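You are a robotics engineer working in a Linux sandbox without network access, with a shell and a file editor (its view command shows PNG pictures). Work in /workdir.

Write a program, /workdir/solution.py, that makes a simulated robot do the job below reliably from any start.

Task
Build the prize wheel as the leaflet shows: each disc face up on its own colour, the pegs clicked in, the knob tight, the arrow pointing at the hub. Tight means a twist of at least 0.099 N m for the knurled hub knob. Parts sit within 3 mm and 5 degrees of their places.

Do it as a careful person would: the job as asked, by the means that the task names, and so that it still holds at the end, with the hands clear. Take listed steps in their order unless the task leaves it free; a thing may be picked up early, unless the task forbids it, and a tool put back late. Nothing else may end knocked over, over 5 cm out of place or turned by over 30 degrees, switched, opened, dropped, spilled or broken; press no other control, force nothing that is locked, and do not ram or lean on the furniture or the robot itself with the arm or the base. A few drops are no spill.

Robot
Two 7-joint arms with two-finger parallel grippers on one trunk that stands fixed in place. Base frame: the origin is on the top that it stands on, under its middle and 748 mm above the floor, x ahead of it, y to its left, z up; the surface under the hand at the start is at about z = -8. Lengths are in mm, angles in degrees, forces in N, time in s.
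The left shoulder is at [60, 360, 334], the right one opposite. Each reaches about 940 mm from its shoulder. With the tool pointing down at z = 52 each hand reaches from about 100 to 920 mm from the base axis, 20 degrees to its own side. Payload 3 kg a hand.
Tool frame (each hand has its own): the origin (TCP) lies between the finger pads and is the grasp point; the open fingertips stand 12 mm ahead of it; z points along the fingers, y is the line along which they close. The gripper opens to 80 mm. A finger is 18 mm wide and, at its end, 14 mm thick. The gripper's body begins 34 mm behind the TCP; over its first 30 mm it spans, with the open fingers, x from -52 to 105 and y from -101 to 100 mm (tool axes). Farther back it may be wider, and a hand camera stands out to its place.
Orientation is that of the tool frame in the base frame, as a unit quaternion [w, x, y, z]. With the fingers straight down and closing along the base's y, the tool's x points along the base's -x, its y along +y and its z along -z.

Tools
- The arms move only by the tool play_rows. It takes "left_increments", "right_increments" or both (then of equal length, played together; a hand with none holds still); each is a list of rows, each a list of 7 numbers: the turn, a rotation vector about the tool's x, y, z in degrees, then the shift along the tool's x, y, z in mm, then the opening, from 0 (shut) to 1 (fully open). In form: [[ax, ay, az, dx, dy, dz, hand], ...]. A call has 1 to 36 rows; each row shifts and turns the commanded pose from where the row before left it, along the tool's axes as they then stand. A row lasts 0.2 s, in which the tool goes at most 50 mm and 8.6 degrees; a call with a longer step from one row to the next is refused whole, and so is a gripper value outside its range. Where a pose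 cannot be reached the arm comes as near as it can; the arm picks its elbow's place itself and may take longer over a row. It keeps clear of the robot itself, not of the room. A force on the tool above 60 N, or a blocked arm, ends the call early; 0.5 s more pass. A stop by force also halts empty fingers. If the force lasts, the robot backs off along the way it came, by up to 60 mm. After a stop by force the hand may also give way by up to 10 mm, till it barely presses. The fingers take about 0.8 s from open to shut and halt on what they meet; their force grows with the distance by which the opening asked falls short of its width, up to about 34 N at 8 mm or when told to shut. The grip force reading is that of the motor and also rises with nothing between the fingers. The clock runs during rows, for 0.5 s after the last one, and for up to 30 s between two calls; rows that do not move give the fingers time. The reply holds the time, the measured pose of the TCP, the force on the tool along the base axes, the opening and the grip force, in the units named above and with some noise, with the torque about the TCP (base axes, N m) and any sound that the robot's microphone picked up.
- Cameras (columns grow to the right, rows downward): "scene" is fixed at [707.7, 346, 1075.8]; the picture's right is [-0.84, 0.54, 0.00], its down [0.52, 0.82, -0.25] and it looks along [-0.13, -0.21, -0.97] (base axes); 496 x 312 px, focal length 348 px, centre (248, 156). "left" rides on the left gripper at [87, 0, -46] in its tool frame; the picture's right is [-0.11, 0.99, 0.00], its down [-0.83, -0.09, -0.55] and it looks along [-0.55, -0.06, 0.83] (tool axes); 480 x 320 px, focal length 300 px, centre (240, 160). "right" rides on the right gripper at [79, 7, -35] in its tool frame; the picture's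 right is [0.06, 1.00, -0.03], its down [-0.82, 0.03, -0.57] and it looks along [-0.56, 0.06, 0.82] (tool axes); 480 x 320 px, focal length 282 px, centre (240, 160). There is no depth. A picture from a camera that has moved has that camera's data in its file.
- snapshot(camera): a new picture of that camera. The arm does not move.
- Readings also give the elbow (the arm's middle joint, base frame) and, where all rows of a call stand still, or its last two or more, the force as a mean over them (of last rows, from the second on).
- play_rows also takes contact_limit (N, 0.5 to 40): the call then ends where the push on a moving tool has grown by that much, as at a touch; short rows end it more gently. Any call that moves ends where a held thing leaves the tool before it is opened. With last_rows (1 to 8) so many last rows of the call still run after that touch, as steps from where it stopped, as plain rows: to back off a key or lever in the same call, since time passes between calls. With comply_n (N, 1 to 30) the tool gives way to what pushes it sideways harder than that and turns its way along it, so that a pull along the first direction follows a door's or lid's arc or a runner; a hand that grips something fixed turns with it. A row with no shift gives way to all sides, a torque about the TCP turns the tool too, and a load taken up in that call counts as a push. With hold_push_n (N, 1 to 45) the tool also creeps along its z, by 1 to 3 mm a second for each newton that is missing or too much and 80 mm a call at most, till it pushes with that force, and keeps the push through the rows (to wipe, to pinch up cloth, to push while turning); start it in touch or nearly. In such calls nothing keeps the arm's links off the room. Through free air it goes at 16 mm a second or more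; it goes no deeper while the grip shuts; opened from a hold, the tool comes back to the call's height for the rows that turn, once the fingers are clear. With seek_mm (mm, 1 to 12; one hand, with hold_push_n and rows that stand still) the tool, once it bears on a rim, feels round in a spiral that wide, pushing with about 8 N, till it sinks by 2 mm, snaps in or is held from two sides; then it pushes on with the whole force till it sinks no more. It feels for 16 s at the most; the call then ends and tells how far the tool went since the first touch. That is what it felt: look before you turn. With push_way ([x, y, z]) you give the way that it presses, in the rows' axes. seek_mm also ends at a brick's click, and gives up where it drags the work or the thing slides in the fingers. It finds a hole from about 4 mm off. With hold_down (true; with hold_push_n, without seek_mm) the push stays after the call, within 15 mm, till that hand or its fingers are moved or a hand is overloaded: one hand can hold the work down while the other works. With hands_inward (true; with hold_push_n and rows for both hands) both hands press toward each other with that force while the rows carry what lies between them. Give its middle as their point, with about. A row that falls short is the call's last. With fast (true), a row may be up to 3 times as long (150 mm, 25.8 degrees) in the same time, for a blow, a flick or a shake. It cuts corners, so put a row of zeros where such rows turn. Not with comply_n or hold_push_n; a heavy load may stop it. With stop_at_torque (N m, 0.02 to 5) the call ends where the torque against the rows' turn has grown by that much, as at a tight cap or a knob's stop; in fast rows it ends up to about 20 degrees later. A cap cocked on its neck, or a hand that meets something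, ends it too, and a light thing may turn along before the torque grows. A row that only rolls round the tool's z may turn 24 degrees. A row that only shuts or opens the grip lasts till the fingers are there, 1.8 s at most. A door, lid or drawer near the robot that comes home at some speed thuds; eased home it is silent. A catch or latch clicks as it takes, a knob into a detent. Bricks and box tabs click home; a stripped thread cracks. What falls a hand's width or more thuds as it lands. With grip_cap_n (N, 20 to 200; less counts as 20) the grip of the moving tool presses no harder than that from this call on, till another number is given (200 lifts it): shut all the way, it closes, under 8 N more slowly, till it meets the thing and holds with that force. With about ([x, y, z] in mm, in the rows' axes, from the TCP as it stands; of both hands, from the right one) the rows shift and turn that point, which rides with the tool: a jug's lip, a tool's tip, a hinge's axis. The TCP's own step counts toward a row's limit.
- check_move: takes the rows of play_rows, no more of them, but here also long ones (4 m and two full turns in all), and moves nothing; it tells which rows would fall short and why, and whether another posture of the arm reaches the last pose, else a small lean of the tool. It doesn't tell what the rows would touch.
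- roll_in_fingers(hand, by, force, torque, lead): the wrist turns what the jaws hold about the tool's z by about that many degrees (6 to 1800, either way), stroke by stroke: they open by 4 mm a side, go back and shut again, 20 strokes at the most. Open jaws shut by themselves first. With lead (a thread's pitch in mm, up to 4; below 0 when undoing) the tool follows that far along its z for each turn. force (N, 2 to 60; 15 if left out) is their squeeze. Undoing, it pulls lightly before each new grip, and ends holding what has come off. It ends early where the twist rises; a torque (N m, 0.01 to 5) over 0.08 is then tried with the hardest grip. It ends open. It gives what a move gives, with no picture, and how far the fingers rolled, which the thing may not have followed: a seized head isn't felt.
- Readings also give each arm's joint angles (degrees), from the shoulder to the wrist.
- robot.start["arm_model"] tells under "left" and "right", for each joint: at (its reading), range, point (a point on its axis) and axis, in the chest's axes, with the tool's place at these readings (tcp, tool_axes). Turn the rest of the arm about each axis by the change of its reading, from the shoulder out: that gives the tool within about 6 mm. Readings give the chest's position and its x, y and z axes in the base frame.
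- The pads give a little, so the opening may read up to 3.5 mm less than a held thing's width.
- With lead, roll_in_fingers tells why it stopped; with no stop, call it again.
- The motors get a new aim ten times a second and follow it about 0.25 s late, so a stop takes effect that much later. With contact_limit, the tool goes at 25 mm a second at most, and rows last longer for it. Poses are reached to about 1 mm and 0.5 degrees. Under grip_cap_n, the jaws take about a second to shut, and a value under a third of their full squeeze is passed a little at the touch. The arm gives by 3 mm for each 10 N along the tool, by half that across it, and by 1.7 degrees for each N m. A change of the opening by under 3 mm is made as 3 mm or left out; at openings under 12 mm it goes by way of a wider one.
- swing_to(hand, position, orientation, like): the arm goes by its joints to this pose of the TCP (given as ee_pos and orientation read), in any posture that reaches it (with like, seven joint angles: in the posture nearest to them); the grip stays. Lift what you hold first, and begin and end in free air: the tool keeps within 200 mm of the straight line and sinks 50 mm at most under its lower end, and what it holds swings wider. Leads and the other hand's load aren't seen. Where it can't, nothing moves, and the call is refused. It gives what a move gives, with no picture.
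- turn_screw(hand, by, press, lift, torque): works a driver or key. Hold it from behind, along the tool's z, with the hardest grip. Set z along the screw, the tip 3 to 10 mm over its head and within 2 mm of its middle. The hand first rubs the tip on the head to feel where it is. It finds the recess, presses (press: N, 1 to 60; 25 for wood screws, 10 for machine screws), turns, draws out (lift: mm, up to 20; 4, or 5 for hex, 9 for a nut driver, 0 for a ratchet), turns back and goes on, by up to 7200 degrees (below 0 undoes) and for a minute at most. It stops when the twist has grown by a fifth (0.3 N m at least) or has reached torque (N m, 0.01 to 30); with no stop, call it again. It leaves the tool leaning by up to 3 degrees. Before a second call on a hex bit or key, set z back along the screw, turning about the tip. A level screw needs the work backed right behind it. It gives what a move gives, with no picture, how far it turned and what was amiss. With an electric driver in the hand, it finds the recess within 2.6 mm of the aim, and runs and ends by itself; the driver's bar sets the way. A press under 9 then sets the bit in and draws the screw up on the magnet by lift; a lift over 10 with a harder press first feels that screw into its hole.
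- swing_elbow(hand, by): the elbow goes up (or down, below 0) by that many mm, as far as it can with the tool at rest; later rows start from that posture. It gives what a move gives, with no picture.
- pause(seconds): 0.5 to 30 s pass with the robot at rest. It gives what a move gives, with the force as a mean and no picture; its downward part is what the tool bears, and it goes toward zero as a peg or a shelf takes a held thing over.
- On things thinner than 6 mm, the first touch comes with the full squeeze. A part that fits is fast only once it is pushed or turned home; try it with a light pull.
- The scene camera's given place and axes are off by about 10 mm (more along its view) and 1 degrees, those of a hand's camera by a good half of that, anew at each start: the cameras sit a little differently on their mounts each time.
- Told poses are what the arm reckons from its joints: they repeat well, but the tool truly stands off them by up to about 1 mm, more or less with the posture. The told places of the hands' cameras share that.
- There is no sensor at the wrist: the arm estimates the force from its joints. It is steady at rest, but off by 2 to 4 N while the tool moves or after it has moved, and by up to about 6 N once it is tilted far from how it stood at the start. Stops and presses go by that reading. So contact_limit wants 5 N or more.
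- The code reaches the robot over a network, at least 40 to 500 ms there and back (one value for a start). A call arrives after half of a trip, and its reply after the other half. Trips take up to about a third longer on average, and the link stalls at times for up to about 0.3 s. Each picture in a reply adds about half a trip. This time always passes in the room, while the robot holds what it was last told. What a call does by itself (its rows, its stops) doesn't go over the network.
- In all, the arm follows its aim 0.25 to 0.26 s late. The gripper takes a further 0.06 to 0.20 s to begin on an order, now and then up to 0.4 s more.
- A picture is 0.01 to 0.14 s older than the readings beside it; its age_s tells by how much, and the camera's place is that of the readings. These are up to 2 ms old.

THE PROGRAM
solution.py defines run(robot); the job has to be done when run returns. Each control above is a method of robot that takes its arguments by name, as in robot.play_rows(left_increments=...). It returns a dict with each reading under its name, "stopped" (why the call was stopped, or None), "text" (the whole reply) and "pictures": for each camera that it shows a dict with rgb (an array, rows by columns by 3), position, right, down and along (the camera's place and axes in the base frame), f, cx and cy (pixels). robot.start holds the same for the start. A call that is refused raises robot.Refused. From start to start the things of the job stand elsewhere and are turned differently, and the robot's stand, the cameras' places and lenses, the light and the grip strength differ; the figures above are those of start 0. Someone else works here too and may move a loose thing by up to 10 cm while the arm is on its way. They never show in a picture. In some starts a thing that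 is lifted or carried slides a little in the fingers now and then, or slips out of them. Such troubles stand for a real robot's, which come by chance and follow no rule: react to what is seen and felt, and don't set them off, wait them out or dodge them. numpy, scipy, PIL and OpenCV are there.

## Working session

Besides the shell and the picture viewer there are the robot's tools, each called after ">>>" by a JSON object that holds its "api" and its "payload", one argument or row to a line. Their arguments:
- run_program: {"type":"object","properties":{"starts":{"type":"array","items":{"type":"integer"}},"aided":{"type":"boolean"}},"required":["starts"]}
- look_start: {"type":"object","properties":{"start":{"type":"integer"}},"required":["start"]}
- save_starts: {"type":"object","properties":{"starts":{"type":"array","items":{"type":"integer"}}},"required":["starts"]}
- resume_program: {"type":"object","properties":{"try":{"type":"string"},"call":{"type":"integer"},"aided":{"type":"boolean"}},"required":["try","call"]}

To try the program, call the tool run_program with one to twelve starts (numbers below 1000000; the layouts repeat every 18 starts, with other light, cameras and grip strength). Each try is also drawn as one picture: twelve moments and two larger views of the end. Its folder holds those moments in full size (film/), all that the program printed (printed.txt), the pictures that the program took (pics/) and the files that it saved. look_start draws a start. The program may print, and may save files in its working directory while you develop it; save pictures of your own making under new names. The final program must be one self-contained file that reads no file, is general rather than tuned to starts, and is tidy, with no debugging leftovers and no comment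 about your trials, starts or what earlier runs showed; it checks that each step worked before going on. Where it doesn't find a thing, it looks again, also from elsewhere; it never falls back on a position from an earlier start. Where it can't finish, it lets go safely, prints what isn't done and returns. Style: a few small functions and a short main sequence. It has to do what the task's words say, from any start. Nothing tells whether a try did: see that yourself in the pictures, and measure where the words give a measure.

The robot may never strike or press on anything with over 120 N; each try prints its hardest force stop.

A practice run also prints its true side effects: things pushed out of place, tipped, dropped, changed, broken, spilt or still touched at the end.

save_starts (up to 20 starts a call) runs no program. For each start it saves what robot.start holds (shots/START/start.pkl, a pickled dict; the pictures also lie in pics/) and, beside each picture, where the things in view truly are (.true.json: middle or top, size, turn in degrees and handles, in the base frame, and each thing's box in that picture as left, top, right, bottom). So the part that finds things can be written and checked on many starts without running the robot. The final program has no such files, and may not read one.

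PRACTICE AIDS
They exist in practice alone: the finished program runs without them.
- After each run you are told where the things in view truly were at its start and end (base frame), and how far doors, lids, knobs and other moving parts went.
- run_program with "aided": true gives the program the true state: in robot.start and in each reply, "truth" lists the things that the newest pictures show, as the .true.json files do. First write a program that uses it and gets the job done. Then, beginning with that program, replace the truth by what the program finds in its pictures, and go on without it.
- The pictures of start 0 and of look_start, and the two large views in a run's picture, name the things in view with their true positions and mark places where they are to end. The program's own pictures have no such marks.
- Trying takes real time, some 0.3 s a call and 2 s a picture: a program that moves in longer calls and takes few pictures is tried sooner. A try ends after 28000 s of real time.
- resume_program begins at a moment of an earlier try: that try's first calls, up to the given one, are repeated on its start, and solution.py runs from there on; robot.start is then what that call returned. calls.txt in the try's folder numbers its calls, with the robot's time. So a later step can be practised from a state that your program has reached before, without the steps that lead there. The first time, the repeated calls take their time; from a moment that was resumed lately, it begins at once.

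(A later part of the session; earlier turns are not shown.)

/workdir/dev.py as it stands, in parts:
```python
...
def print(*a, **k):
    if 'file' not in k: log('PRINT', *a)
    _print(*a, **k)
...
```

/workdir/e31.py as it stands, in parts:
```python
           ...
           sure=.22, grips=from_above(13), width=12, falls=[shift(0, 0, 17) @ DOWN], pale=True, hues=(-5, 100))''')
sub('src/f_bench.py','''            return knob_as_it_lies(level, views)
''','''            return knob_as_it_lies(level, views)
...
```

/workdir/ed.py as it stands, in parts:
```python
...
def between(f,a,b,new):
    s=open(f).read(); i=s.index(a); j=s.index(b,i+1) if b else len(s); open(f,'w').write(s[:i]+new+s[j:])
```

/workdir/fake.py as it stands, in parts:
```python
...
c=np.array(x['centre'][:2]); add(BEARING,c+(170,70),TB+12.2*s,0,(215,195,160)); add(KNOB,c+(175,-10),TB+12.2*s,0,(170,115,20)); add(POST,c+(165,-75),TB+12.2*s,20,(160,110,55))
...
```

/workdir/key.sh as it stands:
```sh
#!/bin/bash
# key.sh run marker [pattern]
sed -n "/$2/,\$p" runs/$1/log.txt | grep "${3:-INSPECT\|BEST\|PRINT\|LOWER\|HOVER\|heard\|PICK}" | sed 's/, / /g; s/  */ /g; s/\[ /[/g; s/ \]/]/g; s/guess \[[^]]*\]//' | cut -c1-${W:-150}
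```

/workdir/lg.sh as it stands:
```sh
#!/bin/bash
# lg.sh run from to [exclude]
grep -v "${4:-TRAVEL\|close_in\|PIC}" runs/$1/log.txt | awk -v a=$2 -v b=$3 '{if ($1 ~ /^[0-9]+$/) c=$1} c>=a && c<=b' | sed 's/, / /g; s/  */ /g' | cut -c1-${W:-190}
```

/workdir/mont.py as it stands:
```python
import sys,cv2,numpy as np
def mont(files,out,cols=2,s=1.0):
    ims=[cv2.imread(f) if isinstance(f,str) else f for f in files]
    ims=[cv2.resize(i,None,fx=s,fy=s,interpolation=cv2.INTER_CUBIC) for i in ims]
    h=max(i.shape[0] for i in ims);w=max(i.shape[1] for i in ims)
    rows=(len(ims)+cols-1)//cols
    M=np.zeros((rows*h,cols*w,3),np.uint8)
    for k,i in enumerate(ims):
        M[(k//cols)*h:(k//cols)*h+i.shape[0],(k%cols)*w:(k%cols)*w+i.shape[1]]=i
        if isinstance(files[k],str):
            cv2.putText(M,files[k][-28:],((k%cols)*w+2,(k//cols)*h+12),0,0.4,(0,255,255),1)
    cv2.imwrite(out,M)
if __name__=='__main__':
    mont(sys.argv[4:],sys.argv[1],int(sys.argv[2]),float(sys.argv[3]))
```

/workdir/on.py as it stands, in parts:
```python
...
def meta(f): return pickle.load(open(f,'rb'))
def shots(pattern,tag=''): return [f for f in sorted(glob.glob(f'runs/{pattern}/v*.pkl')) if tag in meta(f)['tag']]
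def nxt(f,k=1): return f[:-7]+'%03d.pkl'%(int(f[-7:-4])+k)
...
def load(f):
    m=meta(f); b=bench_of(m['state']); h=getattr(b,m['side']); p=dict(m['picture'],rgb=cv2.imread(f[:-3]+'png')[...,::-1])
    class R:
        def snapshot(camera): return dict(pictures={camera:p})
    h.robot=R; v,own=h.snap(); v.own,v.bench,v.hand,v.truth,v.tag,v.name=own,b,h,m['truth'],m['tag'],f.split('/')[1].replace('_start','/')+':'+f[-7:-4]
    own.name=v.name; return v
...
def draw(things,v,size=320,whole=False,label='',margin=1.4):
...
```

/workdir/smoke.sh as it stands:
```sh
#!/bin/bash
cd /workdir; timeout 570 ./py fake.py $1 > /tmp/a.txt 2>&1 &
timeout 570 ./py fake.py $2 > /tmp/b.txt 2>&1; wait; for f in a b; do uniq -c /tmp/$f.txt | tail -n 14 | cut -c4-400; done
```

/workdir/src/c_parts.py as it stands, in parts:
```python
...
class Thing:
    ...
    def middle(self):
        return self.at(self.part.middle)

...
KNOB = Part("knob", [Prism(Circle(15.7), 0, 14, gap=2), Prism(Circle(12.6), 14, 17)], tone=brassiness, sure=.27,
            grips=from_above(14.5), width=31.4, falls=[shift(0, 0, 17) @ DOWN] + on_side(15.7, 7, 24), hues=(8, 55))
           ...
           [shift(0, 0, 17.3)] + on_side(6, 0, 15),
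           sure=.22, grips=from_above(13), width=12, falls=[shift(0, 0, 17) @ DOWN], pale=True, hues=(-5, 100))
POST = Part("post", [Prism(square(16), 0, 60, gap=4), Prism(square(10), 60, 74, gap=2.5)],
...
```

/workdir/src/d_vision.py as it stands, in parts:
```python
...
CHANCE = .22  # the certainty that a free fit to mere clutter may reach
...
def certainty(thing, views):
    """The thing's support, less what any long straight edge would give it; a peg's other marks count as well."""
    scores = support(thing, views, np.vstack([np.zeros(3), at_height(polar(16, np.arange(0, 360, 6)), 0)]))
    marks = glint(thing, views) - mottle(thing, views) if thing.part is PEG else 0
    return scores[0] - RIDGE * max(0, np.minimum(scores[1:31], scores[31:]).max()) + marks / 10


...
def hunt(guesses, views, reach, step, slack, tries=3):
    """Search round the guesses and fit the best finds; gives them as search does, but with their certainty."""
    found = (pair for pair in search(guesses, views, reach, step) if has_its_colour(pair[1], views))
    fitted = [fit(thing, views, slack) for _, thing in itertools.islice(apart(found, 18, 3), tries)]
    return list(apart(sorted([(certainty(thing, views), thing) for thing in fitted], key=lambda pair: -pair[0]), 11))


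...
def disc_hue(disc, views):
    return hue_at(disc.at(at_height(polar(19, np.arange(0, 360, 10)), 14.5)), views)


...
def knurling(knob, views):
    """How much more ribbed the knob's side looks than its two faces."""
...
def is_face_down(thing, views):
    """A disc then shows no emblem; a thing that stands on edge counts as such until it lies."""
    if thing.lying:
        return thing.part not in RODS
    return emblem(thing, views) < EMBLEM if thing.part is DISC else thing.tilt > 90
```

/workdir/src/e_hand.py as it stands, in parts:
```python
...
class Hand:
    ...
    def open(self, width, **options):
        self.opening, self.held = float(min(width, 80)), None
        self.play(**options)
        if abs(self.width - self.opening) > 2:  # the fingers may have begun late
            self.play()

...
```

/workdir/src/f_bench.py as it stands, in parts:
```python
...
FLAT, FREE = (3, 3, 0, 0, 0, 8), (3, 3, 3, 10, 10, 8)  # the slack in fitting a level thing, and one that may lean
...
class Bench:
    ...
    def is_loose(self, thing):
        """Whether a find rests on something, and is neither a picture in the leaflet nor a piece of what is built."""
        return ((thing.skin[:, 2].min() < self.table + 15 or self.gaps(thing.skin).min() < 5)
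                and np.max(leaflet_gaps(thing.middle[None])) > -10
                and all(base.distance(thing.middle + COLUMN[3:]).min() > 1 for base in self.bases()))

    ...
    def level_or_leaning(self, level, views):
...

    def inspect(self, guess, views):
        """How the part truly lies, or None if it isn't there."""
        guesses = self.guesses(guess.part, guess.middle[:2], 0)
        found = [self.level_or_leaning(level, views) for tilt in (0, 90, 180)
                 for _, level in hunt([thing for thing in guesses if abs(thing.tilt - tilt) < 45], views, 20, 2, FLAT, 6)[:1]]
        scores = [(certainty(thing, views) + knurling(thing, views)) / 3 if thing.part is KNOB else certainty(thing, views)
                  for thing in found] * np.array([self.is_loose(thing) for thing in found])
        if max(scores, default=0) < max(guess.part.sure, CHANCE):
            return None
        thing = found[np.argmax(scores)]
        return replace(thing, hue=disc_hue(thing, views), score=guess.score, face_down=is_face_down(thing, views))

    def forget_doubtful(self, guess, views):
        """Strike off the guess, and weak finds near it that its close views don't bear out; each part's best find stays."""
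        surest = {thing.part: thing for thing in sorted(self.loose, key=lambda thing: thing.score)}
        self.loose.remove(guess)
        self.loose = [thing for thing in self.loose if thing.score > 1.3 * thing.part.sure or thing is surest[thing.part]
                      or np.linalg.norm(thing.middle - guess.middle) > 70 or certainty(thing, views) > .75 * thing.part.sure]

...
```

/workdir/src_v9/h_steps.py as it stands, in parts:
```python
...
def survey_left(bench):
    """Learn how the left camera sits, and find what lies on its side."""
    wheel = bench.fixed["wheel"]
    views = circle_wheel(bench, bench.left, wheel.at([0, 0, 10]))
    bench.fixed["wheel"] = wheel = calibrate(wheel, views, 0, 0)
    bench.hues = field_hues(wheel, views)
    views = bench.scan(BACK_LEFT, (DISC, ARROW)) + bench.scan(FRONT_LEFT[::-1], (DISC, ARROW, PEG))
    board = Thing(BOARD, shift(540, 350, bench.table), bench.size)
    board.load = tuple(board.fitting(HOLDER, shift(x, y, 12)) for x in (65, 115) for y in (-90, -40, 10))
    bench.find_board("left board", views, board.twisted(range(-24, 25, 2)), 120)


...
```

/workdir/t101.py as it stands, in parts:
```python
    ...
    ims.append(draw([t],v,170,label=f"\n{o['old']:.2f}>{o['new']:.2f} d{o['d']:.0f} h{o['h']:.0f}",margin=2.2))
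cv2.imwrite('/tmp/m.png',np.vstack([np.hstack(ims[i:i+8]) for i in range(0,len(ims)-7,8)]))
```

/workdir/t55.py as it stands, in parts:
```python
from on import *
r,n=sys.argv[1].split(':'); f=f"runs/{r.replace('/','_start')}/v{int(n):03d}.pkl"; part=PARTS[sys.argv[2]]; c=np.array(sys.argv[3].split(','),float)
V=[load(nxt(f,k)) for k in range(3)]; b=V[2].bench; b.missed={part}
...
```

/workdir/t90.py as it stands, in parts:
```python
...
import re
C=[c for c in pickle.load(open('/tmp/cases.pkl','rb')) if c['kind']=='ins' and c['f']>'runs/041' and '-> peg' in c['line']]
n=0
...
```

```bash
cd /workdir && cat > e34.py <<'E'
from ed import *
between('src/f_bench.py','''    def inspect(self''','''    def forget_doubtful''','''    def inspect(self, guess, views):
        """How the part truly lies, or None if it isn't there; a close neighbour comes second."""
        def proof(thing):
            return (certainty(thing, views) + knurling(thing, views)) / 3 if thing.part is KNOB else certainty(thing, views)

        guesses = self.guesses(guess.part, guess.middle[:2], 0)
        found = [self.level_or_leaning(level, views) for tilt in (0, 90, 180)
                 for _, level in hunt([thing for thing in guesses if abs(thing.tilt - tilt) < 45], views, 20, 2, FLAT, 6)[:1]]
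        found = [thing for thing in found if proof(thing) > max(thing.part.sure, CHANCE) and self.is_loose(thing)]
        if not found:
            return None
        thing = max(found, key=lambda thing: proof(thing) - max(13, np.linalg.norm((thing.middle - guess.middle)[:2])) / 50)
        return replace(thing, hue=disc_hue(thing, views), score=guess.score, face_down=is_face_down(thing, views))

''')
E
python3 e34.py; cat > t103.py <<'E'
from on import *
C={c['f']:c for c in pickle.load(open('/tmp/cases.pkl','rb')) if c['kind']=='ins'}
for a in sys.argv[1:]:
    r,n=a.split(':'); c=C[f"runs/{r.replace('/','_start')}/v{int(n):03d}.pkl"]
    V=[load(c['f']),load(nxt(c['f']))]; b=V[1].bench
    g=min(b.loose,key=lambda t:np.linalg.norm(t.place-c['guess'])); b.loose.remove(g); b.missed={g.part}
    t=b.inspect(g,V); print(a,t and (t.place,round(t.tilt),round(certainty(t,V),2)))
E
./py t103.py 041/100:218 041/100:158 041/101:88 042/107:149 042/107:192 042/107:203 038/79:192 034/64:105; sed -n '/def remove\|__eq__/p' src/*.py; ./smoke.sh "9 slip=post" "10 flip=1"
```

```text
041/100:218 (array([360.44,   1.8 ,  35.24]), 90, np.float64(0.34))
041/100:158 (array([359.76,   1.13,  35.24]), 90, np.float64(0.3))
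041/101:88 (array([650.59, 347.07,  23.08]), 0, np.float64(0.4))
042/107:149 (array([639.14, 100.35,   5.83]), 90, np.float64(0.27))
042/107:192 (array([639.06, 100.9 ,   5.83]), 90, np.float64(0.26))
042/107:203 None
038/79:192 (array([527.09, -35.22,  58.7 ]), 51, np.float64(0.22))
034/64:105 (array([558.75, 406.37,   5.97]), 79, np.float64(0.29))
   1 {0: (0, 44), 1: (0, 44), 2: (0, 44)}
   1 end 474.39999999999606 calls 474 pics 21 MB 240
   1 cpu 26 [('wh', -75, -251, 2), ('be', 95, -181, -5), ('kn', 100, -261, -5), ('po', 90, -326, -6), ('di', -33, 278, -5), ('di', -15, 388, -5), ('di', -82, 183, -5), ('di', -137, 357, -17), ('di', -98, 272, -5), ('di', -17, 184, -5), ('pe', 60, 222, 11), ('pe', 110, 222, 11), ('pe', 160, 222, 11), ('pe', 60, 322, 11), ('pe', 110, 322, 0), ('pe', 160, 322, 0), ('ar', -265, 285, -17)]
   1 peak MB 240
   1 {0: (0, 44), 1: (0, 44), 2: (0, 44)}
   1 end 477.99999999999596 calls 474 pics 21 MB 240
   1 cpu 24 [('wh', -2, -285, 2), ('be', 168, -215, -5), ('kn', 173, -295, -5), ('po', 163, -360, -6), ('di', -152, 352, -17), ('di', 19, 243, -5), ('di', 22, 320, -5), ('di', -64, 229, -17), ('di', 45, 457, -3), ('di', -40, 379, -17), ('pe', 160, 260, 11), ('pe', 210, 260, 11), ('pe', 260, 260, 11), ('pe', 160, 360, 11), ('pe', 210, 360, 0), ('pe', 260, 360, 0), ('ar', 90, 386, -5)]
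   1 peak MB 240
```

```bash
cd /workdir && sed -i 's/sure=.22, grips=from_above(13)/sure=.23, grips=from_above(13)/' src/c_parts.py && python3 build.py limit=2600 && ./smoke.sh "9 slip=post" "10 flip=1" | cut -c1-420
```

```text
1889 lines
   1 Mishap: the post slipped out of the fingers
   1 end 777.0000000000339 calls 596 pics 156 MB 268
   1 cpu 146 [('wh', 0, 0, 20), ('be', 0, 0, 1), ('kn', 0, 0, 47), ('po', -57, 117, 0), ('di', 4, 60, 20), ('di', -54, -26, 20), ('di', -4, -60, 20), ('di', -50, 34, 20), ('di', 50, -34, 20), ('di', 54, 26, 20), ('pe', 88, -6, 36), ('pe', -50, -73, 36), ('pe', 49, 73, 36), ('pe', 38, -79, 36), ('pe', -88, 6, 36), ('pe', -39, 79, 36), ('ar', -57, 117, 57)]
   1 peak MB 268
   1 end 736.800000000027 calls 565 pics 146 MB 263
   1 cpu 119 [('wh', 0, 0, 20), ('be', 0, 0, 1), ('kn', 0, 0, 47), ('po', -93, 93, 0), ('di', -43, -43, 20), ('di', 59, -16, 20), ('di', 43, 43, 20), ('di', 16, -58, 20), ('di', -16, 58, 20), ('di', -58, 16, 20), ('pe', 62, -62, 36), ('pe', -23, -85, 36), ('pe', -63, 63, 36), ('pe', -86, -23, 36), ('pe', 85, 23, 36), ('pe', 23, 85, 36), ('ar', -92, 92, 57)]
   1 peak MB 263
```

>>> {"api": "run_program", "payload": {
  "starts": [111,112,113,114,117,120,125,128],
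  "aided": true
}}

```text
start 111: the program ran to its end; ended at 1488 s after 706 calls; force stops 0; side effects: none; picture: runs/045_start111/film.png
truly, at the start (base frame, mm): prize wheel stand middle [500.0, 110.0, 31.0], turned 77.0 degrees; nylon bearing middle [671.0, -122.0, 2.0], turned 36.0 degrees; six-colour prize wheel middle [451.0, -210.0, 24.0], turned 2.0 degrees; red prize disc middle [342.0, 401.0, 3.0], turned 144.0 degrees; yellow prize disc middle [563.0, 450.0, 15.0], turned 156.0 degrees; green prize disc middle [412.0, 312.0, 15.0], turned 33.0 degrees; orange prize disc middle [328.0, 488.0, 3.0], turned -111.0 degrees; blue prize disc middle [519.0, 504.0, 15.0], turned 3.0 degrees; purple prize disc middle [486.0, 296.0, 15.0], turned 7.0 degrees; pointer post middle [606.0, -282.0, 42.0], turned 9.0 degrees; arrow pointer middle [690.0, 432.0, 13.0], turned 27.0 degrees; rim peg middle [585.0, 242.0, 2.0], turned 106.0 degrees; rim peg middle [586.0, 350.0, 23.0], turned 2.0 degrees; rim peg middle [617.0, 404.0, 13.0], turned 57.0 degrees; rim peg middle [609.0, 255.0, 2.0], turned -125.0 degrees; rim peg middle [664.0, 304.0, 13.0], turned 97.0 degrees
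truly, at the end (base frame, mm): prize wheel stand middle [500.0, 109.0, 31.0], turned 77.0 degrees; six-colour prize wheel middle [500.0, 109.0, 42.0], turned 77.0 degrees; red prize disc middle [514.0, 167.0, 40.0], turned 177.0 degrees; yellow prize disc middle [456.0, 149.0, 40.0], turned 99.0 degrees; green prize disc middle [443.0, 91.0, 40.0], turned -144.0 degrees; orange prize disc middle [487.0, 50.0, 40.0], turned -169.0 degrees; blue prize disc middle [544.0, 68.0, 40.0], turned -57.0 degrees; purple prize disc middle [557.0, 127.0, 40.0], turned -50.0 degrees; pointer post middle [432.0, 219.0, 49.0], turned 32.0 degrees; arrow pointer middle [436.0, 212.0, 76.0], turned 122.0 degrees; rim peg middle [560.0, 173.0, 50.0], turned -146.0 degrees; rim peg middle [414.0, 128.0, 50.0], turned -10.0 degrees; rim peg middle [526.0, 24.0, 50.0], turned -179.0 degrees; rim peg middle [474.0, 193.0, 50.0], turned -56.0 degrees; rim peg middle [440.0, 44.0, 50.0], turned 154.0 degrees; rim peg middle [586.0, 89.0, 50.0], turned 64.0 degrees
end 1487.7 calls 706 pics 155 MB 257

start 112: the program ran to its end; ended at 1345 s after 745 calls; force stops 0; side effects: none; picture: runs/045_start112/film.png
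truly, at the start (base frame, mm): prize wheel stand middle [498.0, 37.0, 33.0], turned 79.0 degrees; nylon bearing middle [661.0, -172.0, 13.0], turned 28.0 degrees; six-colour prize wheel middle [469.0, -257.0, 26.0], turned -49.0 degrees; red prize disc middle [341.0, 358.0, 2.0], turned 19.0 degrees; yellow prize disc middle [468.0, 445.0, 15.0], turned 68.0 degrees; green prize disc middle [479.0, 245.0, 15.0], turned 25.0 degrees; orange prize disc middle [335.0, 442.0, 2.0], turned -119.0 degrees; blue prize disc middle [403.0, 294.0, 15.0], turned 72.0 degrees; purple prize disc middle [522.0, 352.0, 15.0], turned -121.0 degrees; pointer post middle [635.0, -345.0, 45.0], turned 84.0 degrees; arrow pointer middle [558.0, 512.0, 1.0], turned -169.0 degrees; rim peg middle [573.0, 256.0, 13.0], turned 67.0 degrees; rim peg middle [616.0, 291.0, 13.0], turned -123.0 degrees; rim peg middle [597.0, 386.0, 13.0], turned 66.0 degrees; rim peg middle [682.0, 242.0, 13.0], turned -126.0 degrees; rim peg middle [695.0, 331.0, 13.0], turned 81.0 degrees
truly, at the end (base frame, mm): prize wheel stand middle [498.0, 37.0, 33.0], turned 79.0 degrees; six-colour prize wheel middle [498.0, 37.0, 45.0], turned 33.0 degrees; red prize disc middle [553.0, 73.0, 43.0], turned 37.0 degrees; yellow prize disc middle [495.0, 103.0, 43.0], turned 26.0 degrees; green prize disc middle [439.0, 67.0, 43.0], turned 133.0 degrees; orange prize disc middle [442.0, 1.0, 43.0], turned 48.0 degrees; blue prize disc middle [501.0, -29.0, 43.0], turned -123.0 degrees; purple prize disc middle [557.0, 7.0, 43.0], turned -118.0 degrees; pointer post middle [419.0, 157.0, 52.0], turned 123.0 degrees; arrow pointer middle [424.0, 149.0, 83.0], turned 123.0 degrees; rim peg middle [400.0, 33.0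, 54.0], turned 77.0 degrees; rim peg middle [550.0, -45.0, 54.0], turned -133.0 degrees; rim peg middle [453.0, -49.0, 54.0], turned 139.0 degrees; rim peg middle [445.0, 119.0, 54.0], turned -163.0 degrees; rim peg middle [595.0, 41.0, 54.0], turned 108.0 degrees; rim peg middle [543.0, 123.0, 54.0], turned 137.0 degrees
Mishap: the knob is no longer where it was
end 1345.3 calls 745 pics 164 MB 260

start 113: the program ran to its end; ended at 1621 s after 930 calls; force stops 1, the hardest at 72 N; side effects: none; picture: runs/045_start113/film.png
truly, at the start (base frame, mm): prize wheel stand middle [465.0, 71.0, 25.0], turned 77.0 degrees; nylon bearing middle [667.0, -10.0, -4.0], turned -112.0 degrees; six-colour prize wheel middle [452.0, -234.0, 19.0], turned 177.0 degrees; red prize disc middle [526.0, 353.0, 9.0], turned -89.0 degrees; yellow prize disc middle [424.0, 337.0, 9.0], turned -72.0 degrees; green prize disc middle [411.0, 252.0, 9.0], turned -37.0 degrees; orange prize disc middle [384.0, 488.0, -2.0], turned 62.0 degrees; blue prize disc middle [479.0, 297.0, 9.0], turned 2.0 degrees; purple prize disc middle [472.0, 423.0, 9.0], turned -27.0 degrees; pointer post middle [625.0, -269.0, 36.0], turned 76.0 degrees; arrow pointer middle [568.0, 559.0, -4.0], turned 156.0 degrees; rim peg middle [588.0, 289.0, 20.0], turned 100.0 degrees; rim peg middle [599.0, 331.0, 7.0], turned 106.0 degrees; rim peg middle [585.0, 378.0, 18.0], turned 123.0 degrees; rim peg middle [633.0, 271.0, 18.0], turned -2.0 degrees; rim peg middle [700.0, 271.0, -4.0], turned -77.0 degrees
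truly, at the end (base frame, mm): prize wheel stand middle [462.0, 68.0, 25.0], turned 77.0 degrees; six-colour prize wheel middle [461.0, 68.0, 36.0], turned -58.0 degrees; red prize disc middle [493.0, 18.0, 34.0], turned -121.0 degrees; yellow prize disc middle [521.0, 70.0, 34.0], turned -69.0 degrees; green prize disc middle [489.0, 120.0, 34.0], turned 56.0 degrees; orange prize disc middle [429.0, 118.0, 34.0], turned 85.0 degrees; blue prize disc middle [402.0, 66.0, 34.0], turned -11.0 degrees; purple prize disc middle [433.0, 15.0, 34.0], turned 108.0 degrees; pointer post middle [394.0, 178.0, 43.0], turned 121.0 degrees; arrow pointer middle [399.0, 170.0, 70.0], turned 122.0 degrees; rim peg middle [538.0, 27.0, 44.0], turned 73.0 degrees; rim peg middle [458.0, 155.0, 44.0], turned 106.0 degrees; rim peg middle [384.0, 109.0, 44.0], turned 92.0 degrees; rim peg middle [535.0, 114.0, 44.0], turned 26.0 degrees; rim peg middle [387.0, 22.0, 44.0], turned 124.0 degrees; rim peg middle [464.0, -19.0, 44.0], turned 167.0 degrees
Mishap: the stand is no longer where it was
Mishap: the stand is no longer where it was
Mishap: the disc is no longer where it was
end 1620.8 calls 930 pics 212 MB 262

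start 114: the program ran to its end; ended at 1423 s after 836 calls; force stops 0; side effects: none; picture: runs/045_start114/film.png
truly, at the start (base frame, mm): prize wheel stand middle [445.0, 131.0, 33.0], turned -95.0 degrees; nylon bearing middle [684.0, 29.0, 3.0], turned -61.0 degrees; six-colour prize wheel middle [515.0, -205.0, 26.0], turned -46.0 degrees; red prize disc middle [334.0, 380.0, 12.0], turned 41.0 degrees; yellow prize disc middle [385.0, 309.0, 16.0], turned 149.0 degrees; green prize disc middle [493.0, 421.0, 16.0], turned 109.0 degrees; orange prize disc middle [336.0, 485.0, 11.0], turned 175.0 degrees; blue prize disc middle [467.0, 308.0, 16.0], turned 2.0 degrees; purple prize disc middle [464.0, 484.0, 16.0], turned -84.0 degrees; pointer post middle [673.0, -270.0, 44.0], turned 100.0 degrees; arrow pointer middle [618.0, 512.0, 14.0], turned -62.0 degrees; rim peg middle [532.0, 312.0, 14.0], turned 150.0 degrees; rim peg middle [564.0, 334.0, 25.0], turned 174.0 degrees; rim peg middle [576.0, 416.0, 14.0], turned -162.0 degrees; rim peg middle [616.0, 294.0, 14.0], turned 139.0 degrees; rim peg middle [613.0, 347.0, 26.0], turned -13.0 degrees
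truly, at the end (base frame, mm): prize wheel stand middle [444.0, 131.0, 33.0], turned -95.0 degrees; six-colour prize wheel middle [445.0, 130.0, 44.0], turned 8.0 degrees; red prize disc middle [504.0, 139.0, 41.0], turned 48.0 degrees; yellow prize disc middle [467.0, 186.0, 41.0], turned -143.0 degrees; green prize disc middle [407.0, 177.0, 41.0], turned 164.0 degrees; orange prize disc middle [385.0, 122.0, 41.0], turned 76.0 degrees; blue prize disc middle [422.0, 75.0, 41.0], turned -7.0 degrees; purple prize disc middle [481.0, 83.0, 41.0], turned 178.0 degrees; pointer post middle [528.0, 30.0, 50.0], turned -140.0 degrees; arrow pointer middle [523.0, 37.0, 78.0], turned -50.0 degrees; rim peg middle [527.0, 97.0, 51.0], turned -125.0 degrees; rim peg middle [362.0, 163.0, 51.0], turned -68.0 degrees; rim peg middle [457.0, 42.0, 51.0], turned 174.0 degrees; rim peg middle [375.0, 76.0, 51.0], turned 114.0 degrees; rim peg middle [432.0, 217.0, 52.0], turned 5.0 degrees; rim peg middle [514.0, 185.0, 51.0], turned -156.0 degrees
Mishap: the peg is no longer where it was
Mishap: the fingers met something beside the peg
end 1423.0 calls 836 pics 176 MB 259

start 117: the program ran to its end; ended at 1397 s after 775 calls; force stops 0; side effects: none; picture: runs/045_start117/film.png
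truly, at the start (base frame, mm): prize wheel stand middle [525.0, 64.0, 28.0], turned 71.0 degrees; nylon bearing middle [593.0, -188.0, 10.0], turned -74.0 degrees; six-colour prize wheel middle [450.0, -188.0, 21.0], turned -19.0 degrees; red prize disc middle [492.0, 341.0, 11.0], turned -90.0 degrees; yellow prize disc middle [510.0, 451.0, 11.0], turned -11.0 degrees; green prize disc middle [443.0, 246.0, 11.0], turned -21.0 degrees; orange prize disc middle [388.0, 421.0, 11.0], turned 161.0 degrees; blue prize disc middle [427.0, 335.0, 11.0], turned -135.0 degrees; purple prize disc middle [508.0, 247.0, 11.0], turned 9.0 degrees; pointer post middle [541.0, -348.0, 39.0], turned -54.0 degrees; arrow pointer middle [260.0, 348.0, -2.0], turned 42.0 degrees; rim peg middle [605.0, 214.0, -2.0], turned -39.0 degrees; rim peg middle [631.0, 313.0, 10.0], turned 81.0 degrees; rim peg middle [574.0, 395.0, 20.0], turned 169.0 degrees; rim peg middle [703.0, 247.0, -2.0], turned 115.0 degrees; rim peg middle [714.0, 302.0, -2.0], turned -85.0 degrees
truly, at the end (base frame, mm): prize wheel stand middle [523.0, 60.0, 28.0], turned 71.0 degrees; six-colour prize wheel middle [523.0, 60.0, 39.0], turned 73.0 degrees; red prize disc middle [540.0, 118.0, 37.0], turned -77.0 degrees; yellow prize disc middle [482.0, 104.0, 37.0], turned 18.0 degrees; green prize disc middle [464.0, 46.0, 37.0], turned -8.0 degrees; orange prize disc middle [505.0, 3.0, 37.0], turned 81.0 degrees; blue prize disc middle [564.0, 16.0, 37.0], turned -92.0 degrees; purple prize disc middle [581.0, 74.0, 37.0], turned 52.0 degrees; pointer post middle [466.0, 178.0, 46.0], turned 25.0 degrees; arrow pointer middle [470.0, 170.0, 73.0], turned 115.0 degrees; rim peg middle [438.0, 85.0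, 47.0], turned 29.0 degrees; rim peg middle [608.0, 35.0, 47.0], turned 89.0 degrees; rim peg middle [543.0, -26.0, 47.0], turned 93.0 degrees; rim peg middle [587.0, 121.0, 47.0], turned 134.0 degrees; rim peg middle [502.0, 146.0, 47.0], turned 163.0 degrees; rim peg middle [458.0, -1.0, 47.0], turned 148.0 degrees
Mishap: the fingers met something beside the peg
end 1397.2 calls 775 pics 188 MB 270

start 120: the program ran to its end; ended at 1656 s after 821 calls; force stops 0; side effects: none; picture: runs/045_start120/film.png
truly, at the start (base frame, mm): prize wheel stand middle [473.0, 20.0, 31.0], turned 74.0 degrees; nylon bearing middle [561.0, -207.0, 13.0], turned 102.0 degrees; six-colour prize wheel middle [426.0, -292.0, 24.0], turned 36.0 degrees; red prize disc middle [352.0, 271.0, 15.0], turned -168.0 degrees; yellow prize disc middle [446.0, 416.0, 15.0], turned 50.0 degrees; green prize disc middle [365.0, 346.0, 15.0], turned -30.0 degrees; orange prize disc middle [370.0, 408.0, 15.0], turned -126.0 degrees; blue prize disc middle [473.0, 323.0, 15.0], turned 81.0 degrees; purple prize disc middle [441.0, 257.0, 15.0], turned 7.0 degrees; pointer post middle [601.0, -328.0, 42.0], turned 28.0 degrees; arrow pointer middle [548.0, 432.0, 13.0], turned 131.0 degrees; rim peg middle [577.0, 172.0, 2.0], turned -25.0 degrees; rim peg middle [512.0, 268.0, 13.0], turned 56.0 degrees; rim peg middle [569.0, 370.0, 13.0], turned 129.0 degrees; rim peg middle [653.0, 152.0, 2.0], turned 145.0 degrees; rim peg middle [618.0, 277.0, 13.0], turned -128.0 degrees
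truly, at the end (base frame, mm): prize wheel stand middle [472.0, 18.0, 31.0], turned 74.0 degrees; six-colour prize wheel middle [472.0, 17.0, 42.0], turned 107.0 degrees; red prize disc middle [454.0, 74.0, 40.0], turned -123.0 degrees; yellow prize disc middle [413.0, 31.0, 40.0], turned -171.0 degrees; green prize disc middle [431.0, -27.0, 40.0], turned -153.0 degrees; orange prize disc middle [489.0, -40.0, 40.0], turned -140.0 degrees; blue prize disc middle [530.0, 4.0, 40.0], turned 141.0 degrees; purple prize disc middle [512.0, 61.0, 40.0], turned 43.0 degrees; pointer post middle [408.0, 131.0, 49.0], turned 119.0 degrees; arrow pointer middle [412.0, 124.0, 76.0], turned 119.0 degrees; rim peg middle [536.0, -43.0, 50.0], turned -135.0 degrees; rim peg middle [407.0, 78.0, 50.0], turned -119.0 degrees; rim peg middle [452.0, -69.0, 50.0], turned -179.0 degrees; rim peg middle [556.0, 43.0, 50.0], turned 108.0 degrees; rim peg middle [387.0, -9.0, 50.0], turned 66.0 degrees; rim peg middle [491.0, 103.0, 50.0], turned -153.0 degrees
Mishap: the post slipped out of the fingers
end 1655.8 calls 821 pics 165 MB 264

start 125: the program ran to its end; ended at 1499 s after 866 calls; force stops 0; side effects: none; picture: runs/045_start125/film.png
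truly, at the start (base frame, mm): prize wheel stand middle [492.0, 57.0, 37.0], turned -93.0 degrees; nylon bearing middle [663.0, -116.0, 18.0], turned -73.0 degrees; six-colour prize wheel middle [467.0, -217.0, 29.0], turned -14.0 degrees; red prize disc middle [426.0, 341.0, 19.0], turned -29.0 degrees; yellow prize disc middle [506.0, 396.0, 19.0], turned 6.0 degrees; green prize disc middle [384.0, 280.0, 7.0], turned 105.0 degrees; orange prize disc middle [420.0, 475.0, 7.0], turned -32.0 degrees; blue prize disc middle [482.0, 249.0, 19.0], turned 158.0 degrees; purple prize disc middle [550.0, 353.0, 19.0], turned 6.0 degrees; pointer post middle [613.0, -275.0, 48.0], turned -140.0 degrees; arrow pointer middle [650.0, 435.0, 18.0], turned 38.0 degrees; rim peg middle [667.0, 255.0, 18.0], turned 44.0 degrees; rim peg middle [633.0, 291.0, 18.0], turned 117.0 degrees; rim peg middle [621.0, 369.0, 28.0], turned 40.0 degrees; rim peg middle [677.0, 156.0, 6.0], turned 104.0 degrees; rim peg middle [704.0, 292.0, 18.0], turned 154.0 degrees
truly, at the end (base frame, mm): prize wheel stand middle [492.0, 55.0, 37.0], turned -93.0 degrees; six-colour prize wheel middle [492.0, 54.0, 48.0], turned 55.0 degrees; red prize disc middle [528.0, 106.0, 46.0], turned -4.0 degrees; yellow prize disc middle [465.0, 111.0, 46.0], turned -15.0 degrees; green prize disc middle [429.0, 60.0, 46.0], turned -95.0 degrees; orange prize disc middle [456.0, 3.0, 46.0], turned 23.0 degrees; blue prize disc middle [518.0, -3.0, 46.0], turned 77.0 degrees; purple prize disc middle [554.0, 49.0, 46.0], turned 62.0 degrees; pointer post middle [583.0, -47.0, 55.0], turned -49.0 degrees; arrow pointer middle [576.0, -40.0, 83.0], turned -49.0 degrees; rim peg middle [567.0, 1.0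, 56.0], turned 11.0 degrees; rim peg middle [483.0, -38.0, 56.0], turned 160.0 degrees; rim peg middle [416.0, 108.0, 56.0], turned 10.0 degrees; rim peg middle [575.0, 93.0, 57.0], turned 114.0 degrees; rim peg middle [500.0, 146.0, 56.0], turned -171.0 degrees; rim peg middle [408.0, 16.0, 56.0], turned 131.0 degrees
Mishap: the fingers met something beside the peg
Mishap: the fingers met something beside the peg
Mishap: the fingers met something beside the peg
Mishap: the fingers met something beside the peg
end 1498.6 calls 866 pics 195 MB 256

start 128: the program ran to its end; ended at 1201 s after 671 calls; force stops 0; side effects: none; picture: runs/045_start128/film.png
truly, at the start (base frame, mm): prize wheel stand middle [533.0, 2.0, 31.0], turned 97.0 degrees; nylon bearing middle [657.0, -224.0, 12.0], turned -118.0 degrees; six-colour prize wheel middle [514.0, -281.0, 23.0], turned 115.0 degrees; red prize disc middle [351.0, 353.0, 1.0], turned 68.0 degrees; yellow prize disc middle [520.0, 224.0, 13.0], turned 90.0 degrees; green prize disc middle [413.0, 192.0, 13.0], turned -165.0 degrees; orange prize disc middle [355.0, 428.0, 1.0], turned -140.0 degrees; blue prize disc middle [491.0, 304.0, 13.0], turned 126.0 degrees; purple prize disc middle [541.0, 416.0, 13.0], turned 144.0 degrees; pointer post middle [655.0, -391.0, 42.0], turned 1.0 degrees; arrow pointer middle [664.0, 393.0, 12.0], turned -28.0 degrees; rim peg middle [581.0, 220.0, 12.0], turned 170.0 degrees; rim peg middle [639.0, 284.0, 12.0], turned 125.0 degrees; rim peg middle [624.0, 310.0, 24.0], turned 90.0 degrees; rim peg middle [685.0, 229.0, 12.0], turned 47.0 degrees; rim peg middle [681.0, 272.0, 22.0], turned -175.0 degrees
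truly, at the end (base frame, mm): prize wheel stand middle [533.0, 2.0, 31.0], turned 97.0 degrees; six-colour prize wheel middle [533.0, 1.0, 42.0], turned -146.0 degrees; red prize disc middle [480.0, -34.0, 40.0], turned -153.0 degrees; yellow prize disc middle [537.0, -61.0, 40.0], turned -102.0 degrees; green prize disc middle [589.0, -26.0, 40.0], turned -160.0 degrees; orange prize disc middle [585.0, 37.0, 40.0], turned -121.0 degrees; blue prize disc middle [528.0, 64.0, 40.0], turned 101.0 degrees; purple prize disc middle [476.0, 29.0, 40.0], turned -153.0 degrees; pointer post middle [426.0, 86.0, 49.0], turned 52.0 degrees; arrow pointer middle [433.0, 80.0, 78.0], turned 142.0 degrees; rim peg middle [440.0, -5.0, 50.0], turned 108.0 degrees; rim peg middle [492.0, -82.0, 50.0], turned 140.0 degrees; rim peg middle [481.0, 78.0, 50.0], turned 34.0 degrees; rim peg middle [625.0, 8.0, 50.0], turned 111.0 degrees; rim peg middle [573.0, 84.0, 50.0], turned -85.0 degrees; rim peg middle [584.0, -75.0, 50.0], turned -163.0 degrees
end 1200.6 calls 671 pics 153 MB 267
```

```bash
cd /workdir; n=$(grep "post slipped" runs/045_start120/log.txt | awk '{print $1}'); W=210 ./lg.sh 045_start120 $((n-7)) $((n+1)); grep -h -B3 "passed its limit" runs/045_start113/log.txt | tr -s ' ' | cut -c1-200; W=170 ./key.sh 045_start125 "===== pegs_are_in" | grep -B3 "fingers met"; ./py chk.py '045*'
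```

```text
 727 1458.7 r grasp.feel_to 15 [600.5 -328.3 56.8] F [1.1 -0.5 2.3] w 28.9 q [ 9 128 -10 25 -16] 
 728 1460.9 r grip.open 1 [600.4 -328.4 56.7] F [1.1 -0.5 2.4] w 15.0 q [ 9 128 -10 25 -16] 
 729 1462.0 r grip.open 1 [600.4 -328.4 56.7] F [1.1 -0.5 2.4] w 15.0 q [ 9 128 -10 25 -16] 
 730 1463.6 r lift.move 3 [599.8 -328.4 80.3] F [0.4 0.8 1.4] w 15.0 q [ 10 129 -8 28 -17] 
 731 1465.1 r grip.open 1 [600.0 -328.4 80.2] F [0.3 0.8 1.4] w 15.0 q [ 10 129 -8 28 -17] 
 732 1466.2 r grip.open 1 [600.0 -328.4 80.3] F [0.2 0.8 1.4] w 15.0 q [ 10 129 -8 28 -17] 
 733 1468.4 r travel.fly 16 [510.5 -115.1 119.7] F [0.5 -0.1 0.9] w 0.0 q [ 16 135 -9 31 9] {'stopped': 'the held thing left the tool; the commanded pose is now the measured o'}
 734 1469.5 r fly.open 1 [510.7 -115.2 119.7] F [0.4 0.1 1.1] w 0.0 q [ 16 135 -9 31 8] 
 734 1469.5 PRINT Mishap: the post slipped out of the fingers
 735 1470.8 r recover.move 2 [510.2 -115.2 150.2] F [1.5 0.5 0.1] w 0.0 q [ 17 135 -7 35 6] 
 735 1470.8 ===== post_stands
 643 1160.7 l click.move 1 [386.8, 108.6, 72.7] F [-1.4, -0.7, 29.4] w 0.0 q [ 22 153 -18 16 22] 
 644 1161.5 l click.move 1 [387.1, 107.8, 72.0] F [0.7, -1.1, 35.7] w 0.0 q [ 22 153 -18 15 22] 
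 645 1162.3 l click.move 1 [387.2, 108.0, 71.9] F [0.0, -1.1, 41.4] w 0.0 q [ 22 153 -18 15 22] 
 646 1163.3 l click.move 1 [385.4, 109.3, 69.5] F [-1.4, -0.6, 6.4] w 0.7 q [ 22 153 -19 15 22] {'stopped': 'the force on the tool passed its limit at 72 N (the readings are from ', 'heard': 'snap'}
 423 826.9 r click.move 1 [566.9 1.5 70.0] F [-1.8 3.2 15.7] w 10.5 q [-18 110 19 36 58] {'heard': 'snap'}
 436 845.4 INSPECT  0.39 -> peg [701.5 298.8 17.5] tilt 90 ERR [-0.5 0.8 -0.5] true tilt 90 rim pe c 0.40
 436 845.4 BEST_GRIP [700.2 284.1 25.3] x [0.1 1. -0.] open 17 crowd 0.5 z [-0. -0. -1.]
 442 855.2 PRINT Mishap: the fingers met something beside the peg
--
 511 959.5 r click.move 1 [407.2 17.9 69.7] F [-2.0 0.5 9.0] w 10.5 q [-10 135 9 23 18] {'heard': 'snap'}
 523 977.2 INSPECT  0.41 -> peg [701.5 298.6 17.5] tilt 90 ERR [-0.5 0.6 -0.5] true tilt 90 rim pe c 0.39
 523 977.2 BEST_GRIP [700.2 283.9 25.3] x [0.1 1. -0.] open 17 crowd 0.5 z [-0. -0. -1.]
 529 987.3 PRINT Mishap: the fingers met something beside the peg
--
 657 1169.6 r click.move 1 [417.5 108.9 70.5] F [-0.2 0.2 9.5] w 10.5 q [8 118 -9 31 -84] {'heard': 'snap'}
 669 1189.4 INSPECT  0.35 -> peg [701.7 298.6 17.5] tilt 90 ERR [-0.3 0.6 -0.5] true tilt 90 rim pe c 0.39
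 669 1189.4 BEST_GRIP [700.4 284. 25.3] x [0.1 1. -0.] open 17 crowd 0.6 z [-0. -0. -1.]
 675 1199.0 PRINT Mishap: the fingers met something beside the peg
 690 1227.4 INSPECT  0.42 -> peg [701.5 298.8 17.5] tilt 90 ERR [-0.5 0.8 -0.5] true tilt 90 rim pe c 0.41
 690 1227.4 BEST_GRIP [701.5 299.1 25.3] x [-0.6 0.8 -0.] open 35 crowd 0.5 z [0. -0. -1.]
 696 1236.7 PRINT Mishap: the fingers met something beside the peg
045_start111 pegs ['2/8.0', '1/8.0', '1/8.0', '0/8.0', '1/8.0', '1/8.0'] tilts {}
    crowd [1.2, 1.5, 1.9, 4.4] [3.4, 4.0] peg tries 6 head 0 snaps 6 maxF 18.6
045_start112 pegs ['1/9.0', '1/9.0', '0/9.0', '1/9.0', '1/9.0', '1/9.0'] tilts {}
    crowd [0.6, 0.7, 0.8, 0.8] [1.4, 1.4] peg tries 6 head 0 snaps 6 maxF 15.2
045_start113 pegs ['0/8.0', '1/8.0', '0/8.0', '0/8.0', '1/8.0', '0/8.0'] tilts {}
    stand [('1bearing_is_on.', (465.0, 71.0, 77.0)), ('17bearing_is_on.', (460.0, 70.0, 77.0)), ('29wheel_is_on.vi', (460.0, 68.0, 77.0)), ('173pegs_are_in.ta', (462.0, 68.0, 77.0))]
    crowd [3.1, 6.3, 7.4, 8.8] [3.8, 4.1] peg tries 7 head 0 snaps 6 maxF 41.4
045_start114 pegs ['1/7.0', '5/8.0', '0/7.0', '0/7.0', '0/7.0', '1/7.0'] tilts {}
    crowd [1.1, 1.3, 1.5, 1.9] [3.9, 3.9] peg tries 6 head 0 snaps 6 maxF 35.6
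045_start117 pegs ['1/8.0', '1/8.0', '0/8.0', '1/8.0', '1/8.0', '1/8.0'] tilts {}
    stand [('1bearing_is_on.', (525.0, 64.0, 71.0)), ('17bearing_is_on.', (523.0, 61.0, 71.0))]
    crowd [1.5, 1.8, 1.8, 2.0] [3.0, 3.9] peg tries 6 head 0 snaps 6 maxF 5.6
045_start120 pegs ['1/8.0', '0/8.0', '0/8.0', '0/8.0', '0/8.0', '2/8.0'] tilts {}
    stand [('1bearing_is_on.', (473.0, 20.0, 74.0)), ('43knob_is_tight.', (472.0, 18.0, 74.0))]
    crowd [1.5, 1.5, 1.8, 2.2] [3.3, 3.5] peg tries 6 head 0 snaps 6 maxF 36.7
045_start125 pegs ['1/8.0', '1/8.0', '1/8.0', '0/8.0', '0/8.0', '4/9.0'] tilts {}
    stand [('1bearing_is_on.', (492.0, 57.0, -93.0)), ('43knob_is_tight.', (492.0, 55.0, -93.0))]
    crowd [0.5, 0.6, 0.8, 1.3] [2.9, 3.0] peg tries 6 head 0 snaps 6 maxF 30.6
045_start128 pegs ['0/8.0', '1/8.0', '1/8.0', '1/8.0', '1/8.0', '1/8.0'] tilts {}
    crowd [0.8, 0.8, 0.8, 0.8] [2.7, 3.1] peg tries 6 head 0 snaps 6 maxF 14.3
```

```bash
cd /workdir && for r in runs/045_*; do n=$(grep -m1 "set_post.take.pick" $r/log.txt | awk '{print $1}'); awk -v n=$n '$1>n+4 && $1<=n+10 && / w /' $r/log.txt | sed -E 's/.* w ([0-9.]+).*/\1/' | tr '\n' ' '; echo; done; W=150 ./lg.sh 045_start125 437 443; W=150 ./lg.sh 045_start125 693 697;  W=150 ./key.sh 045_start125 "===== pegs_are_in" | awk '$1>696 && $1<730'; cat > t104.py <<'E'
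from on import *
ims=[]
for a in sys.argv[1:]:
    r,c=a.split(':'); F=[f for f in shots(r.replace('/','_start')) if meta(f)['state']['call']<=int(c)][-2:]
    for f in F:
        v=load(f); b=v.bench; B=b.fixed['left board']; ims.append(draw([B,*B.load]+[t for t in b.loose],v,400,whole=True))
cv2.imwrite('/tmp/m.png',np.vstack([np.hstack(ims[i:i+2]) for i in range(0,len(ims),2)]))
E
./py t104.py 045/125:442 045/125:696
```

```text
15.0 15.0 15.0 15.0 15.0 15.0 
16.5 16.5 16.5 16.5 16.5 16.5 
14.8 14.8 14.8 14.8 14.8 14.8 
15.1 15.1 15.1 15.1 15.1 15.1 
15.1 15.1 15.1 15.1 15.1 15.1 
15.0 15.0 15.0 15.0 15.0 0.0 
15.6 15.6 15.6 15.6 15.6 15.6 
15.9 15.9 15.9 15.9 15.9 15.9 
 437 850.4 l travel.fly 14 [700.1 284.3 72.8] F [-1.3 -1.0 -0.6] w 16.8 q [ 26 104 -26 42 -72] 
 442 855.2 l grasp.feel_to 6 [699.5 283.8 33.5] F [0.0 1.4 -0.8] w 16.8 q [ 24 103 -29 37 -71] {'stopped': 'TOUCH'}
 442 855.2 PRINT Mishap: the fingers met something beside the peg
 443 856.2 l recover.move 2 [699.4 283.9 63.3] F [-1.7 -0.5 -2.4] w 16.8 q [ 26 104 -27 40 -72] 
 443 856.2 ===== pegs_are_in
 696 1236.7 l grasp.feel_to 5 [701.9 299.3 33.3] F [1.6 1.1 0.7] w 35.5 q [ 23 103 -27 37 -34] {'stopped': 'TOUCH'}
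 696 1236.7 PRINT Mishap: the fingers met something beside the peg
 697 1237.7 l recover.move 2 [701.2 299.2 63.3] F [-0.6 0.5 -1.2] w 35.5 q [ 25 104 -26 39 -34] 
 697 1237.7 ===== pegs_are_in
 713 1267.5 INSPECT  0.40 -> peg [701.7 298.8 17.5] tilt 90 ERR [-0.3 0.8 -0.5] true tilt 90 rim pe c 0.38
 713 1267.5 BEST_GRIP [701.7 299.1 25.3] x [-1. -0.2 -0.] open 40 crowd 0.5 z [0. -0. -1.]
 722 1279.0 PICK held [-0.1 0. 8.1] [83.7 -58.3 83.8]
```

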